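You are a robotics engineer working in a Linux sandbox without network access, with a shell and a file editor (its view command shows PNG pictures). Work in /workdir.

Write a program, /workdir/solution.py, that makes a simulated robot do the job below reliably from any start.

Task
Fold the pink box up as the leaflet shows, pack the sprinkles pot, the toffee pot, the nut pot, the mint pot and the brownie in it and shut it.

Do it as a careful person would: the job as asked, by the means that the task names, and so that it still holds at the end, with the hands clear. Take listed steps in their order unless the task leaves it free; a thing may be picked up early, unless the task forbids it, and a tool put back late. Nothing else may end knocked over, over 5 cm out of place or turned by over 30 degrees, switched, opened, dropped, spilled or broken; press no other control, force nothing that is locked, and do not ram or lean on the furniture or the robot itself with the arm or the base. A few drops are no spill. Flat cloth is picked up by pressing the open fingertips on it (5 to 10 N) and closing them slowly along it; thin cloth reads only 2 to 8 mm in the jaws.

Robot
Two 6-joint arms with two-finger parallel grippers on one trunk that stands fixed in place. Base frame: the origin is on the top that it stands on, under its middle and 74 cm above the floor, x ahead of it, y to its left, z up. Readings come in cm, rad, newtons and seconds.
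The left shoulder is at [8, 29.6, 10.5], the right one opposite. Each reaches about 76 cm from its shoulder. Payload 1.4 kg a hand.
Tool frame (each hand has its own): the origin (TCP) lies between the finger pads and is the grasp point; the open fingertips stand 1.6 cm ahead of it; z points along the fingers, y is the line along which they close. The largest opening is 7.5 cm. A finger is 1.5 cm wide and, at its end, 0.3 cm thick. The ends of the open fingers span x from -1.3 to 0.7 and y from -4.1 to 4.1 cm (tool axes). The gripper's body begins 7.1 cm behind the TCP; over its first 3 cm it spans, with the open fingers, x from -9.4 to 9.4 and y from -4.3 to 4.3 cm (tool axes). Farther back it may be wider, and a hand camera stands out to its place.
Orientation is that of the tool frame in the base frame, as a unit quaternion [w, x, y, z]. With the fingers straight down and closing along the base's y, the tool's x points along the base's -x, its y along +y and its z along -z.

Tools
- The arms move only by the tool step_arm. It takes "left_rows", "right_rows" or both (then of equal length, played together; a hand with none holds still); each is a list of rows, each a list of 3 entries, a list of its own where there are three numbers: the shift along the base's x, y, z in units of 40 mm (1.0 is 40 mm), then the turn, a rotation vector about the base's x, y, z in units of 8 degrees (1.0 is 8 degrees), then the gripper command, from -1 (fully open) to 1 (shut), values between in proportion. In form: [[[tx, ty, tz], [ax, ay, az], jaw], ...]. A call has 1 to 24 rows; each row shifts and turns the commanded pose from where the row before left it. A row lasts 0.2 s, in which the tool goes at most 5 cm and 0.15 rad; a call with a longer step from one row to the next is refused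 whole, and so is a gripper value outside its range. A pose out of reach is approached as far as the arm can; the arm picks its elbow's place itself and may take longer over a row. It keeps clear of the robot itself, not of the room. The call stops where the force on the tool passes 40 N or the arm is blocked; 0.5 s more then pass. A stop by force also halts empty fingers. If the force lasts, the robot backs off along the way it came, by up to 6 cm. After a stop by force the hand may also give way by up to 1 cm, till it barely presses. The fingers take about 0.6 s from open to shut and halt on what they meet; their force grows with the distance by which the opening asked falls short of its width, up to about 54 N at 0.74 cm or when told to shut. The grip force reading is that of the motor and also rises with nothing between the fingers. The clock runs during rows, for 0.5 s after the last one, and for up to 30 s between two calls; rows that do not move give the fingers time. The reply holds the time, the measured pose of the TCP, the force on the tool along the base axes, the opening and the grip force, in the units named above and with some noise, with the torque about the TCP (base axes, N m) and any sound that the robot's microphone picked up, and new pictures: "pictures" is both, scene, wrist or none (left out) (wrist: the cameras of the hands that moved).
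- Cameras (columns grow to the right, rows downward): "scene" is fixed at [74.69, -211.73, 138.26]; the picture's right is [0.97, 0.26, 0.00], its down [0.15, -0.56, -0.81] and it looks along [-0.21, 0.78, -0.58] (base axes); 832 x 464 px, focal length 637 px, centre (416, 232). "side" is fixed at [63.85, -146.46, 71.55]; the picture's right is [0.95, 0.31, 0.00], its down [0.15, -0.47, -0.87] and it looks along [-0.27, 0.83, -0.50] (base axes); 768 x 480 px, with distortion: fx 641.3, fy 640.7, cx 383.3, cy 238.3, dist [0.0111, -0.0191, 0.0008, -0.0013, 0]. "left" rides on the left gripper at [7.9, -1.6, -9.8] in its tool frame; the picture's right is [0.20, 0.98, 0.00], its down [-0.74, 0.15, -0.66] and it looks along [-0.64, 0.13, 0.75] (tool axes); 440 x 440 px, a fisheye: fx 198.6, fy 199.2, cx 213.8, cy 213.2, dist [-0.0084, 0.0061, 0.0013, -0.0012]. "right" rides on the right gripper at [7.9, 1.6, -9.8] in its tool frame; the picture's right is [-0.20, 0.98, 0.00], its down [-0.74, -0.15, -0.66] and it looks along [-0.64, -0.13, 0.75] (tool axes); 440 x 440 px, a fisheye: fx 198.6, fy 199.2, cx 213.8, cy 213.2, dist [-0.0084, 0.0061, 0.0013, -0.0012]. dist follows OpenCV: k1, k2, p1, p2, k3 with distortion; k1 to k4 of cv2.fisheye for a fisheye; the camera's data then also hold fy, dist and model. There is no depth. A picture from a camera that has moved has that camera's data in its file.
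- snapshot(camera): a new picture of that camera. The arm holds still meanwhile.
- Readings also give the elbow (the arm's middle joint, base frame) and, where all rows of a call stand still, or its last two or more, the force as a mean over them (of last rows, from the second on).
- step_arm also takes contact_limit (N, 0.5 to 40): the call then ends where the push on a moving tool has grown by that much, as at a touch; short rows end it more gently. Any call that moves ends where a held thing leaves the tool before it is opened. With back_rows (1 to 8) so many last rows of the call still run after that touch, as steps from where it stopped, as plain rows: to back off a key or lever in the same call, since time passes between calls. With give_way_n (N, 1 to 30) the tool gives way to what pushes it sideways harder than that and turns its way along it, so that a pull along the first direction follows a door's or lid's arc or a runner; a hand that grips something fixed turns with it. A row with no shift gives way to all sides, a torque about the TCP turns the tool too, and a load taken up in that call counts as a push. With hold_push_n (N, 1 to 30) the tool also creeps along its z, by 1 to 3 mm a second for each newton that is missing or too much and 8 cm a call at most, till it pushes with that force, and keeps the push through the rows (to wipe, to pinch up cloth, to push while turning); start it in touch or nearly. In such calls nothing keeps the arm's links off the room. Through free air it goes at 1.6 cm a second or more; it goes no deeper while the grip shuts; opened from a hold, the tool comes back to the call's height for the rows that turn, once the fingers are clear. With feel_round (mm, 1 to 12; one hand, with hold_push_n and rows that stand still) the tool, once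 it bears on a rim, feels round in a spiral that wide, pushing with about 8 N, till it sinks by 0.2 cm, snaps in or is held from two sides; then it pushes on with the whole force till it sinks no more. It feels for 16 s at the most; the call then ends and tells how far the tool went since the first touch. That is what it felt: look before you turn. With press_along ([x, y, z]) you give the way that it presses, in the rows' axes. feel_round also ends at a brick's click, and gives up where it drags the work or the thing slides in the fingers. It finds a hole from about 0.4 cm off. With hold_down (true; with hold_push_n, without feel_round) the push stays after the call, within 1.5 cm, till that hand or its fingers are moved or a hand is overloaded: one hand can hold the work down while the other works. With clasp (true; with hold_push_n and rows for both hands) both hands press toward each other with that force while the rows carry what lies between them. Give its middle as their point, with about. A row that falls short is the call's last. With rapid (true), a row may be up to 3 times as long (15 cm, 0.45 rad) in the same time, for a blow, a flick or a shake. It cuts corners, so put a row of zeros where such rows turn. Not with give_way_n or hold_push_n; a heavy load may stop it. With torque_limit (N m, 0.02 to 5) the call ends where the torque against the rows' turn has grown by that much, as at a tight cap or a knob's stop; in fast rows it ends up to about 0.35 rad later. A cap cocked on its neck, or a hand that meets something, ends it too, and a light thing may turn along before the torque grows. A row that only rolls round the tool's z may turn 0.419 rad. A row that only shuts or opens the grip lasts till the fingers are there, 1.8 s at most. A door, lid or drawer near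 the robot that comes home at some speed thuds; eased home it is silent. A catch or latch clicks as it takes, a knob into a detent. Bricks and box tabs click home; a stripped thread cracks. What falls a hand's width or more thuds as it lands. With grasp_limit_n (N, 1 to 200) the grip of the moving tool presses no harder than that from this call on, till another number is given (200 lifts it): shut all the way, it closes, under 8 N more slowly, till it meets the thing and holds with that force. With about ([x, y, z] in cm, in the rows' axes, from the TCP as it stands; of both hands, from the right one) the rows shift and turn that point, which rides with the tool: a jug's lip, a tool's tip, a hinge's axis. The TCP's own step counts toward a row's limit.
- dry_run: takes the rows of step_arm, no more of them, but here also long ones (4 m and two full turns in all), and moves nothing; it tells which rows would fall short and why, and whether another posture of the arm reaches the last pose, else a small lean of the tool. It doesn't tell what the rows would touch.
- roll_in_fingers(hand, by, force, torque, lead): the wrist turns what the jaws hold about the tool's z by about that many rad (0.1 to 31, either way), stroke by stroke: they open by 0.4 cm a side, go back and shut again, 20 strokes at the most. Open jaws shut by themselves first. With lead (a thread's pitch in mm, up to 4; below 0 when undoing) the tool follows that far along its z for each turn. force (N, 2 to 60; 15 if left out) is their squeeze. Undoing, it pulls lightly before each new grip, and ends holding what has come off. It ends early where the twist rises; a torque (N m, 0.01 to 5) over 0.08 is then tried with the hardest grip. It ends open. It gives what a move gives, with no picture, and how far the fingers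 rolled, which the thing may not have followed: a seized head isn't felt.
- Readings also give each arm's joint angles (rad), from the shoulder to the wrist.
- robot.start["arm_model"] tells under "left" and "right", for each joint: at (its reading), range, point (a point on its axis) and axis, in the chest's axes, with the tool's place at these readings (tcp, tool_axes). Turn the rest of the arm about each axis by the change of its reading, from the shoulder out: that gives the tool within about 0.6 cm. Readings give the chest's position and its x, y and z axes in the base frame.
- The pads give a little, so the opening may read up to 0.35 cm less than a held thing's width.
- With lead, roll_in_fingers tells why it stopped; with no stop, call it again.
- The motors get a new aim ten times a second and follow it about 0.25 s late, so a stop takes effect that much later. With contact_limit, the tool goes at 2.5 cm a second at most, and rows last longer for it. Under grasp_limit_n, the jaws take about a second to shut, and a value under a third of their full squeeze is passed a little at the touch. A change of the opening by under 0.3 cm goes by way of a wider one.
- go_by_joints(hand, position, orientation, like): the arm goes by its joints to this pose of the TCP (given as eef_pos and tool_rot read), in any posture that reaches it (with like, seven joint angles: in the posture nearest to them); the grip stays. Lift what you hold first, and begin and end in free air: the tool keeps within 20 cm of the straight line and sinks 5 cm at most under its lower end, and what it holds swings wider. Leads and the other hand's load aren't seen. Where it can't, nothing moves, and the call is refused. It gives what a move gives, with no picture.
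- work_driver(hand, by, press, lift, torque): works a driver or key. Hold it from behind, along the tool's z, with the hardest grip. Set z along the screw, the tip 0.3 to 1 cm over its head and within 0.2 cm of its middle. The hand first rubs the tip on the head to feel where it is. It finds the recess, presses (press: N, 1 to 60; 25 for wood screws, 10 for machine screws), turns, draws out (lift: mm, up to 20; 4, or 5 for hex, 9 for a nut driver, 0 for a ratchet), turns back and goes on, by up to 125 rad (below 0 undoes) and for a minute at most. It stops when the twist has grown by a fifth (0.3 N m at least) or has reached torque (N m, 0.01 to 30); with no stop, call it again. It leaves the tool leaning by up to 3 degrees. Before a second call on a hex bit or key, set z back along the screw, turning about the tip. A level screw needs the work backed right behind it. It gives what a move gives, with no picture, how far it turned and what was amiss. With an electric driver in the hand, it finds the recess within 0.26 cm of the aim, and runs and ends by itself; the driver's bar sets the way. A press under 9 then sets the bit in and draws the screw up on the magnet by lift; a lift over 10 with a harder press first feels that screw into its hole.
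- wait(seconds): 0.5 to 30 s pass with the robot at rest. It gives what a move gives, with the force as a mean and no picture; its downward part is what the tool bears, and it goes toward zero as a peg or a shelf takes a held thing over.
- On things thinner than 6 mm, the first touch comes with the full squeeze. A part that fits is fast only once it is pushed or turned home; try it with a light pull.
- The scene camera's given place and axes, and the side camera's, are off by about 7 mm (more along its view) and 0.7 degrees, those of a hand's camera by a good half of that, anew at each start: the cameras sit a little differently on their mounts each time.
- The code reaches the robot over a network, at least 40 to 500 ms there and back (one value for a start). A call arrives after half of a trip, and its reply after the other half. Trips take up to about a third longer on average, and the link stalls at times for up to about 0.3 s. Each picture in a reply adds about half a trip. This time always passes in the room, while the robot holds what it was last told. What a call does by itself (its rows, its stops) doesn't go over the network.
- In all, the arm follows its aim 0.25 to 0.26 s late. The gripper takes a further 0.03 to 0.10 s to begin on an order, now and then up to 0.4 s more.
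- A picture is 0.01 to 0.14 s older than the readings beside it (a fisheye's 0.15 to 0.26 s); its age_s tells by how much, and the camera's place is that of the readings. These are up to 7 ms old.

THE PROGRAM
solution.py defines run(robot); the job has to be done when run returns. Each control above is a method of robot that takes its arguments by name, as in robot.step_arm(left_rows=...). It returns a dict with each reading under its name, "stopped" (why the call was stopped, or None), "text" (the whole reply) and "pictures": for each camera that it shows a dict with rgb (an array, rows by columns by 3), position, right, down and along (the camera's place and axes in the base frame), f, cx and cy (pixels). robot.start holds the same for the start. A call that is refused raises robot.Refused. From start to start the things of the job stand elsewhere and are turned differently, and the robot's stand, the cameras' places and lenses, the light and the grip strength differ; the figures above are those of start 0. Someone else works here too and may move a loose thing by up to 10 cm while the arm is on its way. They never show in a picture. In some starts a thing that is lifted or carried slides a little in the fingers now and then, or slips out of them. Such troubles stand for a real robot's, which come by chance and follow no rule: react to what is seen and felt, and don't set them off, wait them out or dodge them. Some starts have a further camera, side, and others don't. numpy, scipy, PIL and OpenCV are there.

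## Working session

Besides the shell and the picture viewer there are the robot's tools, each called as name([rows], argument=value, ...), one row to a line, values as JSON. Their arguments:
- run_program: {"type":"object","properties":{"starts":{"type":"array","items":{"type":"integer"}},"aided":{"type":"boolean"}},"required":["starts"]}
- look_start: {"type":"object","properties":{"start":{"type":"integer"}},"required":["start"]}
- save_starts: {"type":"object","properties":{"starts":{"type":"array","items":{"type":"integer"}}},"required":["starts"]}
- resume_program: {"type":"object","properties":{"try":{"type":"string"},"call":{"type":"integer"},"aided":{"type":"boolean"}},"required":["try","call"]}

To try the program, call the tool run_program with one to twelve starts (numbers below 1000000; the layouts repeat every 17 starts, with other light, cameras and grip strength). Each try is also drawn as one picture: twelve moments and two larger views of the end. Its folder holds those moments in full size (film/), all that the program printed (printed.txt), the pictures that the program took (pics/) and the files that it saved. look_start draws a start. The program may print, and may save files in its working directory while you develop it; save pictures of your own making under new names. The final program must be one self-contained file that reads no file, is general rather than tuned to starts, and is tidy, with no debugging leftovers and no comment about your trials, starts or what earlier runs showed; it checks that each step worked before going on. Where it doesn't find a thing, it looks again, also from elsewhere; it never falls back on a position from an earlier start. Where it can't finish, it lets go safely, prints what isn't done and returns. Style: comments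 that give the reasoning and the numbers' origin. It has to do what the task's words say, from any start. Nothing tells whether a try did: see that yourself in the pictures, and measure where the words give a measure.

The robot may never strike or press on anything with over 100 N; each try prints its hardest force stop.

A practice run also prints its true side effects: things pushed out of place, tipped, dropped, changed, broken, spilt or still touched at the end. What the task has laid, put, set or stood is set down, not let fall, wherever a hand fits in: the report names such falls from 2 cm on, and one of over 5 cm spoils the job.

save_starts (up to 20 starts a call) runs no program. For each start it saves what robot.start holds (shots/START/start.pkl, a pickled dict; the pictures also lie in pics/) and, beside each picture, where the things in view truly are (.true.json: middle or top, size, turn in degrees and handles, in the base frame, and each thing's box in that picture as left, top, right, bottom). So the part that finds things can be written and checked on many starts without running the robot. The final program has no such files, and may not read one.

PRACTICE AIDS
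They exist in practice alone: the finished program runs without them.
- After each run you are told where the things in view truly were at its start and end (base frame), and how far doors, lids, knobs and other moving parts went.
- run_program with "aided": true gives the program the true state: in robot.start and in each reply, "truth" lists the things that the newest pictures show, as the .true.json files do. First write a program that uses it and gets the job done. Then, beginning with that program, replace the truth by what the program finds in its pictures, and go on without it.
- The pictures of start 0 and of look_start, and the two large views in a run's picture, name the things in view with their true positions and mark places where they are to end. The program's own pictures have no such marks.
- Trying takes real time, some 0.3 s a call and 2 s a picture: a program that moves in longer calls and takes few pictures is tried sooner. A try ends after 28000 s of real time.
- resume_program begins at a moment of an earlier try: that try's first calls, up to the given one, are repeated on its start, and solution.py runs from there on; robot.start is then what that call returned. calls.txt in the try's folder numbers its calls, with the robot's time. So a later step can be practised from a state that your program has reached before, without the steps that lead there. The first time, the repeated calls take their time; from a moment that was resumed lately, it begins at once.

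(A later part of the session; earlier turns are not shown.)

```bash
cd /workdir && ls && wc -l src/*.py dev/*.py && ls runs | tail -8
```

```text
b.sh
dev
log.pkl
m.png
p.sh
pics
q.sh
r.sh
runs
shots
solution.py
src
start0
  122 src/00_head.py
  227 src/10_vision.py
  245 src/20_hand.py
  280 src/30_fold.py
   24 dev/cam.py
  181 dev/card.py
   10 dev/clear.py
   15 dev/common.py
   13 dev/dbg.py
    4 dev/e1.py
    8 dev/e10.py
   21 dev/e2.py
    6 dev/e3.py
    9 dev/e4.py
   18 dev/e5.py
   17 dev/e6.py
    9 dev/e7.py
    8 dev/e8.py
    9 dev/e9.py
   94 dev/hooks.py
   35 dev/kin.py
   21 dev/lay.py
   59 dev/lib0.py
   40 dev/mock.py
   16 dev/mont.py
   17 dev/rect.py
   31 dev/s_front.py
   35 dev/s_tilt.py
   15 dev/t1.py
   26 dev/t2.py
   12 dev/t3.py
   44 dev/t4.py
   11 dev/t5.py
   12 dev/t6.py
   12 dev/t7.py
   16 dev/t8.py
    7 dev/t9.py
   42 dev/vis.py
 1771 total
043_start3
044_start3
045_start3
046_start3
047_start3
048_start3
049_start3
050_start3
```

```bash
cd /workdir && cat src/30_fold.py
```

```text
# ---------------------------------------------------------------- looking at the box
def place(s, n, yaw):
    """A place for the box: s along the table's edge, n away from it, from the robot's middle."""
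    return np.array([s + n, n - s, 0]) / math.sqrt(2), rot(Z, yaw)


def between(a, b, n=6):
    turn = wrap(bearing(b[1][:, 0]) - bearing(a[1][:, 0]))
    return [(a[0] + (b[0] - a[0]) * t, rot(Z, turn * t) @ a[1]) for t in np.arange(1, n + 1) / n]


def upright(p, tilt=0.0, roll=0.0):
    """Fingers down and tilted outward, camera toward the shoulder."""
    return rot(np.cross(outward(p), Z), tilt) @ frame(-Z, -outward(p)) @ rot(Z, roll)


def glance(h, x, y, z, roll=0.0, over=8.0):
    """A picture with the fingers over this point of the box."""
    p = h.at(x, y, z); h.travel(*hover(p, upright(p, 0 if roll else 12, roll), 0), 7.5, over=over, grasp_limit_n=200)
    return h.view()


def look(h, y, z=11.0, moved=(1.0, 2.0), **unsure):
    """Look at the box from its left and from its right: one view alone leaves a wall's angle open."""
    p, R = h.pose(); first = math.copysign(70, joints(p, R)[0][5])
    return h.study([glance(h, 0, y, z, roll) for roll in (first, -first)], moved, **unsure)


def best(plans):
    """Of several lists of poses, the index of the one that keeps farthest from the joints' stops."""
    return int(np.argmax([min(0.3, min(margin(*q[:2]) for q in plan)) - 0.002 * i for i, plan in enumerate(plans)]))


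# ---------------------------------------------------------------- side walls
REACH = 1.7
WALLS = place(48, -8, 66)


def pinch_ear(h, side):
    """One finger holds the side wall down, the other takes the ear's end and tilts it up."""
    name = 'earF' + 'LR'[side > 0]; angle = h.angles[name]; top = 44 - angle
    o, u = h.at(side * 10.8, -8.8, 0), h.dir(-Y); axis = np.cross(u, Z)
    def pose(cam, pitch, at, z, lean, gap, press=0.0):
        R = rot(axis, lean) @ rot(-u * np.sign(cam @ axis), pitch) @ frame(-Z, cam)
        tip = o + at * u + Z * (z + 0.45 * abs(R[2, 0]) + max(0, 0.3 * math.sin(math.radians(lean))))
        return loaded(tip + gap / 2 * rot(axis, lean) @ u - REACH * R[:, 2], R, -press * Z, tip)
    ways = [(h.dir(c * X), pitch) for pitch in (0, 8, -8, 16, -16) for c in (-side, side)]
    way = ways[best([[pose(*w, -1, 4, -3, 7.4), pose(*w, -1, 0, top, 6)] for w in ways])]
    p, R = pose(*way, -1, 1.3 + 5 * math.sin(math.radians(angle)), -3, 7.45)
    h.travel(p + 1.5 * Z, R, 7.45, over=7); h.settle(p, R)
    h.go(*pose(*way, -1, 0, -3, 7.45), speed=0.5, trimmed=True)
    h.go(*pose(*way, -1.2, 0, -3, 1 + 5.92 * math.cos(math.radians(angle))), 0, rest=2, grasp_limit_n=11, trimmed=True)
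    gap = min(h.opening, 7)
    h.move([(*pose(*way, -1 + 0.6 * t, 0.35, top * t, gap - 0.8 * t, 12), 0) for t in (0.2, 0.4, 0.6, 0.8, 1)], turn=8, trimmed=True)
    p, R = h.pose(); h.go(p - 0.5 * R[:, 2] + 0.3 * Z, R, 7.5, grasp_limit_n=200)
    h.go(p - 3 * R[:, 2] + 3 * Z)
    h.study([glance(h, side * 6, -9, 9, over=6)], **{name: (20, 5, 35)})
    return h.angles[name]


def lift_side(h, side, to=None):
    """Clamp the raised ear across its two edges: it is a lever for the side wall, and a handle for the blank."""
    wall, ear = 'side' + 'LR'[side > 0], 'earF' + 'LR'[side > 0]; to = to or h.box()
    p = (side * 11.33, -8.8 - 3.5 * math.cos(math.radians(h.angles[ear])), 2.2)
    grips = [rot(-X, pitch) @ frame(-Z, Y) for pitch in (8, 14, 2, 20)]
    R = grips[best([[h.on(wall, p, R), h.on(wall, p, R, to, **{wall: 62})] for R in grips])]
    q, Q = h.on(wall, p, R)
    h.travel(q + 3 * Z, Q, 6.5, over=7); h.settle(q + 0.4 * Z, Q, within=0.2)
    h.go(q, Q, trimmed=True); h.go(None, None, 0, rest=2, grasp_limit_n=40, trimmed=True)
    if np.linalg.norm(to[0] - h.box()[0]) > 0.1:
        h.move([(*h.on(wall, p, R, b), 0) for b in between(h.box(), to)], speed=1.5, turn=4, trimmed=True); h.put(to)
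    h.move([(*h.on(wall, p, R, **{wall: a}), 0) for a in (10, 20, 30, 40, 50, 62, 50, 40, 30)], turn=6, trimmed=True)
    h.go(None, None, 6.5, grasp_limit_n=200, trimmed=True)
    q, Q = h.pose(); h.go(q - 5 * Q[:, 2])
    look(h, -4, 9, **{wall: (26, 10), ear: (h.angles[ear],)})


WIDTH = {'side': 5.15, 'wing': 4.35, 'flap': 4.2}


def astride(name, along, pitch, cam, wall, hand, gap, depth=2.1):
    """A pose on the flat parent panel: the jaws lie astride this panel's free edge, turned about its crease by `hand`,
    and the outer pad's tip touches the panel, which is turned by `wall`, so deep below that edge."""
    at, axis = axis_of(name); out = np.cross(Z, axis)
    R = rot(axis, hand) @ frame(rot(Z, pitch) @ -out, cam * axis)
    tip = at + along * axis + rot(axis, wall) @ ((WIDTH[name[:4]] - depth) * out - CARD / 2 * Z)
    return tip + rot(axis, hand) @ Z * gap / 2 - REACH * R[:, 2], R


# The hand's lean and gap while the outer finger goes over the crease to the one that presses on the card.
FLATTEN = ((10, 6.8), (20, 6.1), (30, 5.4), (32, 4.7), (32, 4.0), (32, 3.2), (29, 2.4), (21, 1.9), (10, 1.5))


def flatten(h, name, spots):
    """Fold an upright panel flat on its parent: one finger holds that down, just beyond the panel's sweep."""
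    at, axis = axis_of(name); out = np.cross(Z, axis); width = WIDTH[name[:4]]; c, B = h.box()
    anchor = min(width + 0.4, 7.0 - width * math.cos(math.radians(h.angles[name])))
    def pose(along, pitch, cam, lean, gap, z=0.0, press=0.0):
        R = rot(axis, lean) @ rot(out, pitch) @ frame(-Z, cam * axis)
        tip = at + along * axis - anchor * out + Z * (CARD / 2 + z + 0.45 * abs(R[2, 0]) + 0.3 * math.sin(math.radians(lean)))
        p = tip + gap / 2 * rot(axis, lean) @ out - REACH * R[:, 2]
        return (*loaded(c + B @ p, B @ R, -press * B @ (Z + 0.1 * out), c + B @ tip), gap)
    grips = [(np.array([*spot, 0]) @ axis, pitch, cam) for spot in spots for pitch in (0, 10, -10, 20, -20) for cam in (1, -1)]
    grip = grips[best([[pose(*g, 0, 7.5, 6)] + [pose(*g, *w) for w in FLATTEN] for g in grips])]
    h.travel(*pose(*grip, 0, 7.5, 5.5), over=7, grasp_limit_n=25); h.settle(*pose(*grip, 0, 7.5, 0.8), within=0.2, speed=2)
    h.go(*pose(*grip, 0, 7.5, 0, 16), rest=1, trimmed=True)
    for w in FLATTEN:
        h.go(*pose(*grip, *w, 0, 20), turn=8, trimmed=True); PEEK(h)
    h.move([pose(*grip, *w, 0, 16) for w in FLATTEN[-2::-1]] + [pose(*grip, 0, 7.5, 0, 8), pose(*grip, 0, 7.5, 6)], turn=8, trimmed=True)


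def fold_side(h, side):
    """Clamp the half-raised side wall and fold it flat on the base, since it springs back by about 75 degrees."""
    wall, ear = 'side' + 'LR'[side > 0], 'earF' + 'LR'[side > 0]
    up = [(a, a, CARD) for a in np.linspace(45, 153, 11)]
    def pose(grip, *where, **more): return h.on('base', *astride(wall, *grip, *where, **more))
    grips = [(side * 3.2, side * pitch, -side) for pitch in (15, 22, 30, 38)]
    grip = grips[best([[pose(g, *w) for w in up] for g in grips])]
    # The lower finger goes in just under the wall's edge.
    q, Q = pose(grip, 45, 45, CARD); normal = h.dir(-side, 0, 1) / math.sqrt(2); gap = 4.0
    edge = h.on(wall, (side * 13.8, 0, 0), Q)[0]
    start = q + normal * ((edge - q) @ normal - 0.5 + gap / 2) + 0.4 * Q[:, 2]
    h.travel(start - 4 * Q[:, 2], Q, gap, over=7); h.settle(start - 3 * Q[:, 2], Q, within=0.2)
    h.go(start, Q, speed=1.5, trimmed=True)
    h.move([(start + (q - start) / 2, Q, 2.0), (q, Q, 0)], speed=0.5, rest=2, grasp_limit_n=40, trimmed=True)
    h.move([(*pose(grip, *w), 0) for w in up + up[-2:3:-1]], turn=6, trimmed=True)
    h.go(None, None, 3, grasp_limit_n=200, trimmed=True)
    q, Q = h.pose(); h.go(q - 5 * Q[:, 2])
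    look(h, -2, **{wall: (80, 50, 25), ear: (-2, 15), 'earB' + ear[-1]: (-2,)})


def tipped(box, hinge, degrees):
    """The box's pose when it is turned about the crease at this y, which stays on the table."""
    c, B = box; at = c + B @ [0, hinge, 0]; H = rot(B[:, 0], degrees)
    return at + H @ (c - at), H @ B


def carry(h, *stations, spots=(0, -5, 5), depth=2.6):
    """Hold the box by a side wall and take it through these poses, each a list of small steps."""
    plans = []
    for side in (-1, 1):
        wall = 'side' + 'LR'[side > 0]
        for y in spots:
            for pitch in (10, 25, 18, -5, -20):
                for cam in (Y, -Y):
                    p, R = (side * (13.8 + REACH - depth), y, CARD / 2), frame(rot(Z, side * pitch) @ (-side * X), cam)
                    plans.append([h.on(wall, p, R, b) for b in [h.box()] + sum(stations, [])])
    (q, Q), *way = plans[best(plans)]
    h.travel(q - (depth + 1) * Q[:, 2], Q, 3.5); h.go(q, Q, speed=1.5)
    h.go(None, None, 0, rest=2, grasp_limit_n=200)
    for steps in stations:
        h.move([(*w, 0) for w in way[:len(steps)]], speed=1.5, turn=4, rest=1); way = way[len(steps):]
    h.put(stations[-1][-1])
    h.go(None, None, 3)
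    q, Q = h.pose(); h.go(q - (depth + 2.4) * Q[:, 2])


# ---------------------------------------------------------------- the second hand
def hold_down(g, h, x, y, force=14, tilt=30, roll=0):
    """The other hand presses on this point of the card, so that the box stays where it is."""
    h.draw_in(-50); g.hear(h); g.draw_in(bearing(g.at(-x, y, 0) - SHOULDER))
    views = [g.view()]
    for back, z in ((8, 12), (0, 5)):
        p = g.at(-x, y, z); p -= back * outward(p)
        g.travel(*hover(p, upright(p, 20), 0), over=5); views.append(g.view())
    g.learn_mount(views); g.study(views, (0, 0))
    tip = g.at(-x, y, CARD)
    R = upright(tip, tilt, roll); p = tip - min(FINGERS[:4] @ R.T, key=lambda q: q[2])
    g.move([(p + 6.5 * Z, R, 0), (p + 2.5 * Z, R, 0)], speed=2); g.note_lag()
    g.go(p, R, speed=0.7, trimmed=True); g.go(*loaded(p, R, -force * Z, tip), speed=0.7, turn=2, rest=2, trimmed=True)


def let_go(g):
    p, R = g.pose(); g.go(p + 0.5 * Z, R, speed=1.0, turn=3); g.go(p + 7 * Z, R); g.draw_in()


# ---------------------------------------------------------------- ears
EARS = place(54, -1, 45)
# The edges of the shut fingers in tool axes, from the tip 5 cm up, as the hand's camera shows them.
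FINGERS = np.array([(x, side * (0.3 + 0.2 * d), 1.6 - d) for d in np.arange(0, 5.1, 0.25)
                    for x in (-0.7 - 0.65 * d, 0.7 + 0.08 * d) for side in (-1, 1)])


def touch(point, push, R, depth):
    """The TCP's place when the shut fingers, reaching so far below this point of an upright card's
    top edge, touch it from behind; and the slope of the side that touches."""
    rim = (FINGERS - TIP * Z) @ R.T
    near = (rim[rim[:, 2] < depth] @ push).max()
    return point - depth * Z - near * push - TIP * R[:, 2], (near - (rim[:4] @ push).max()) / depth


def fold_ear(h, side, end, peak):
    """Push the ear round with the shut fingers, far past square."""
    ear = 'ear' + 'FB'[end > 0] + 'LR'[side > 0]; start = h.angles[ear]
    def path(tilt, roll, swing):
        way, slopes = [], []
        for a in (start - 16, *np.linspace(start, peak, 12)):
            point, A = h.on(ear, (side * 13.5, end * 13.1, 0), np.eye(3), **{ear: a})
            R = upright(point, tilt, roll + side * end * swing * (a - peak / 2))
            p, slope = touch(point, unit(A[:, 2] * [1, 1, 0]), R, 2.4)
            way.append((p, R)); slopes.append(slope)
        return min(0.2, min(margin(*q) for q in [(way[0][0] + 3.5 * Z, way[0][1])] + way)) - 0.2 * np.mean(slopes[4:]) - 0.0005 * abs(tilt), way
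    _, way = max((path(tilt, roll, swing) for tilt in (-10, 0, 10, 20, 30) for roll in (-80, -40, 0, 40, 80) for swing in (-0.4, 0, 0.4)), key=lambda w: w[0])
    p, R = way[0]
    h.travel(p + 3.5 * Z, R, 0, grasp_limit_n=200)
    h.move([(*q, 0) for q in way], speed=1.5, rest=1); PEEK(h)
    h.move([(*q, 0) for q in way[-2:5:-1]] + [(*hover(*way[6], 7), 0)], speed=2)
    look(h, end * 2 - 4, **{ear: (0.55 * peak, 30, 0), 'side' + ear[-1]: (h.angles['side' + ear[-1]],)})


# ---------------------------------------------------------------- the front wall
FRONT = place(33, 0, 43)


def across(h, y, z, gap, lean, push=(0.0, 0.0)):
    """Jaws along the box, with the tip of the leading pad at this place and pushing so hard (y, z)."""
    R = h.box()[1] @ rot(X, lean) @ rot(-Y, 22) @ frame(-Z, -X); tip = h.at(0.3, y, z + 0.17)
    ahead = h.dir(rot(X, lean) @ Y)
    return (*loaded(tip - gap / 2 * ahead - REACH * R[:, 2], R, h.dir(0, *push), tip), gap)


def on_front(panel, y, z, front, top=0.0, inner=0.0):
    """Where this point of the flat blank's middle line gets to, and the normal of the panel's outside."""
    Rs, ts = placements(dict(front=front, top=top, inner=inner)); k = NAMES.index(panel)
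    return Rs[k] @ [0, y, z] + ts[k], -Rs[k][:, 2]


def prop(h, point, lean, depth, more=0.0):
    """Open jaws, the trailing pad under this point of the front wall, with its tip so far beyond it."""
    ahead, down = rot(X, lean) @ Y, rot(X, lean) @ -Z
    tip = point + min(depth, (point[2] - 0.55) / -down[2]) * down + 7.4 * ahead + more * Y
    return across(h, tip[1], tip[2], 7.4, lean)


def raise_front(h):
    """Take the free edge up along its arc, so that the wall stays half raised and the jaws can get astride it."""
    def pose(a, more): return prop(h, on_front('inner', -19.8, 0, a)[0], np.interp(a, (15, 80), (27, 4)), 1.8, more)
    way = [pose(a, 0.6) for a in np.linspace(h.angles['front'], 82, 8)]
    p, R, _ = pose(h.angles['front'], -1.5)
    h.travel(p + 0.3 * Z, R, 7.4, over=9); h.move(way + way[-2:2:-1] + [pose(36, -1.5)], speed=1.5)
    h.withdraw(2, 3)
    h.study([glance(h, -2, -13, 13, 60, over=11)], front=(34, 15), top=(0, 25))


def curl_inner(h):
    """Crease the wall's top: one finger takes the front wall down to the table while the other holds the free edge up,
    and then the jaws close over the crease."""
    start = min(28, h.angles['front'])
    def pose(front, bend, lean, slack=0.0):
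        anchor, _ = on_front('front', -11.3, CARD, front); edge, _ = on_front('inner', -19.8, 0, front, 0.7 * bend, 0.3 * bend)
        gap = (edge - anchor) @ rot(X, lean) @ -Y
        anchor = anchor + slack * rot(X, lean) @ [0, 0.4, 1]
        return across(h, anchor[1], anchor[2], min(7.5, gap + 1.5 * slack), lean)
    p, R, gap = pose(start, 0, 12, 0.8)
    h.travel(p - 6 * R[:, 2], R, gap, over=11); h.settle(p, R, within=0.25, speed=2)
    h.track([pose(start * (1 - t), 64 * t, 12 - 14 * t) for t in (0, 0.2, 0.4, 0.6, 0.75, 0.9)], grasp_limit_n=30); PEEK(h)
    fold = [across(h, -11.3, CARD + 0.3 * math.sin(math.radians(lean)), gap, -lean, (0.5, -14))
            for lean, gap in ((3, 5.6), (9, 4.9), (15, 4.2), (20, 3.5), (24, 2.9), (25, 2.4))]
    for w in fold: h.go(*w, turn=8); TIPS(h, w); PEEK(h)
    h.move(fold[-2::-1] + [pose(5, 65, 0, 1.5), pose(15, 60, 0, 2.5)], turn=8, may_stop=True)
    h.withdraw(0, 6, grasp_limit_n=200)
    h.study([glance(h, -2, -13, 11, 60)], front=(15, 30, 0), top=(62, 40, 15), inner=(3,))


def roll_front(h):
    """Push the front wall up by its creased inner wall, press that over the ears, and squeeze the two together."""
    front, bend, gap = h.angles['front'], h.angles['top'] + h.angles['inner'], 3.3
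    def pose(front, bend, lean):
        tip, _ = on_front('inner', -16.4, 0, front, bend - 5, 5)
        tip -= 0.3 * np.clip((190 - front - bend) / 20, 0, 1) * rot(X, lean) @ Y
        return across(h, tip[1], tip[2], gap, lean)
    rise = [pose(front + (77 - front) * t, bend + 6, 26 - 11 * t) for t in np.linspace(0, 1, 7)]
    over = [pose(78 + 9 * t * t, bend + 6 + (92 - bend) * t, 15) for t in (0.2, 0.4, 0.6, 0.8, 1)]
    down = [across(h, y, z, gap, lean) for y, z, lean in ((-6.7, 4.8, 13), (-6.2, 4.1, 9), (-6.0, 3.2, 4), (-6.0, 2.3, 0), (-6.0, 1.6, 0))]
    p, R, _ = rise[0]; p = p + h.dir(0, -2.0, 0)
    h.travel(*hover(p - 5 * R[:, 2], R, 0), gap, over=10); h.go(p, R, speed=2)
    for w in rise + over + down: h.track([w]); PEEK(h)
    h.note_lag(); h.press([across(h, -7.2, 1.5, 2.1, 0), (*across(h, -8.2, 1.4, 1.1, 0)[:2], 0)], speed=0.6, rest=3, grasp_limit_n=35); PEEK(h)
    h.go(None, None, 3, grasp_limit_n=200); h.withdraw(0, 6); PEEK(h)
```

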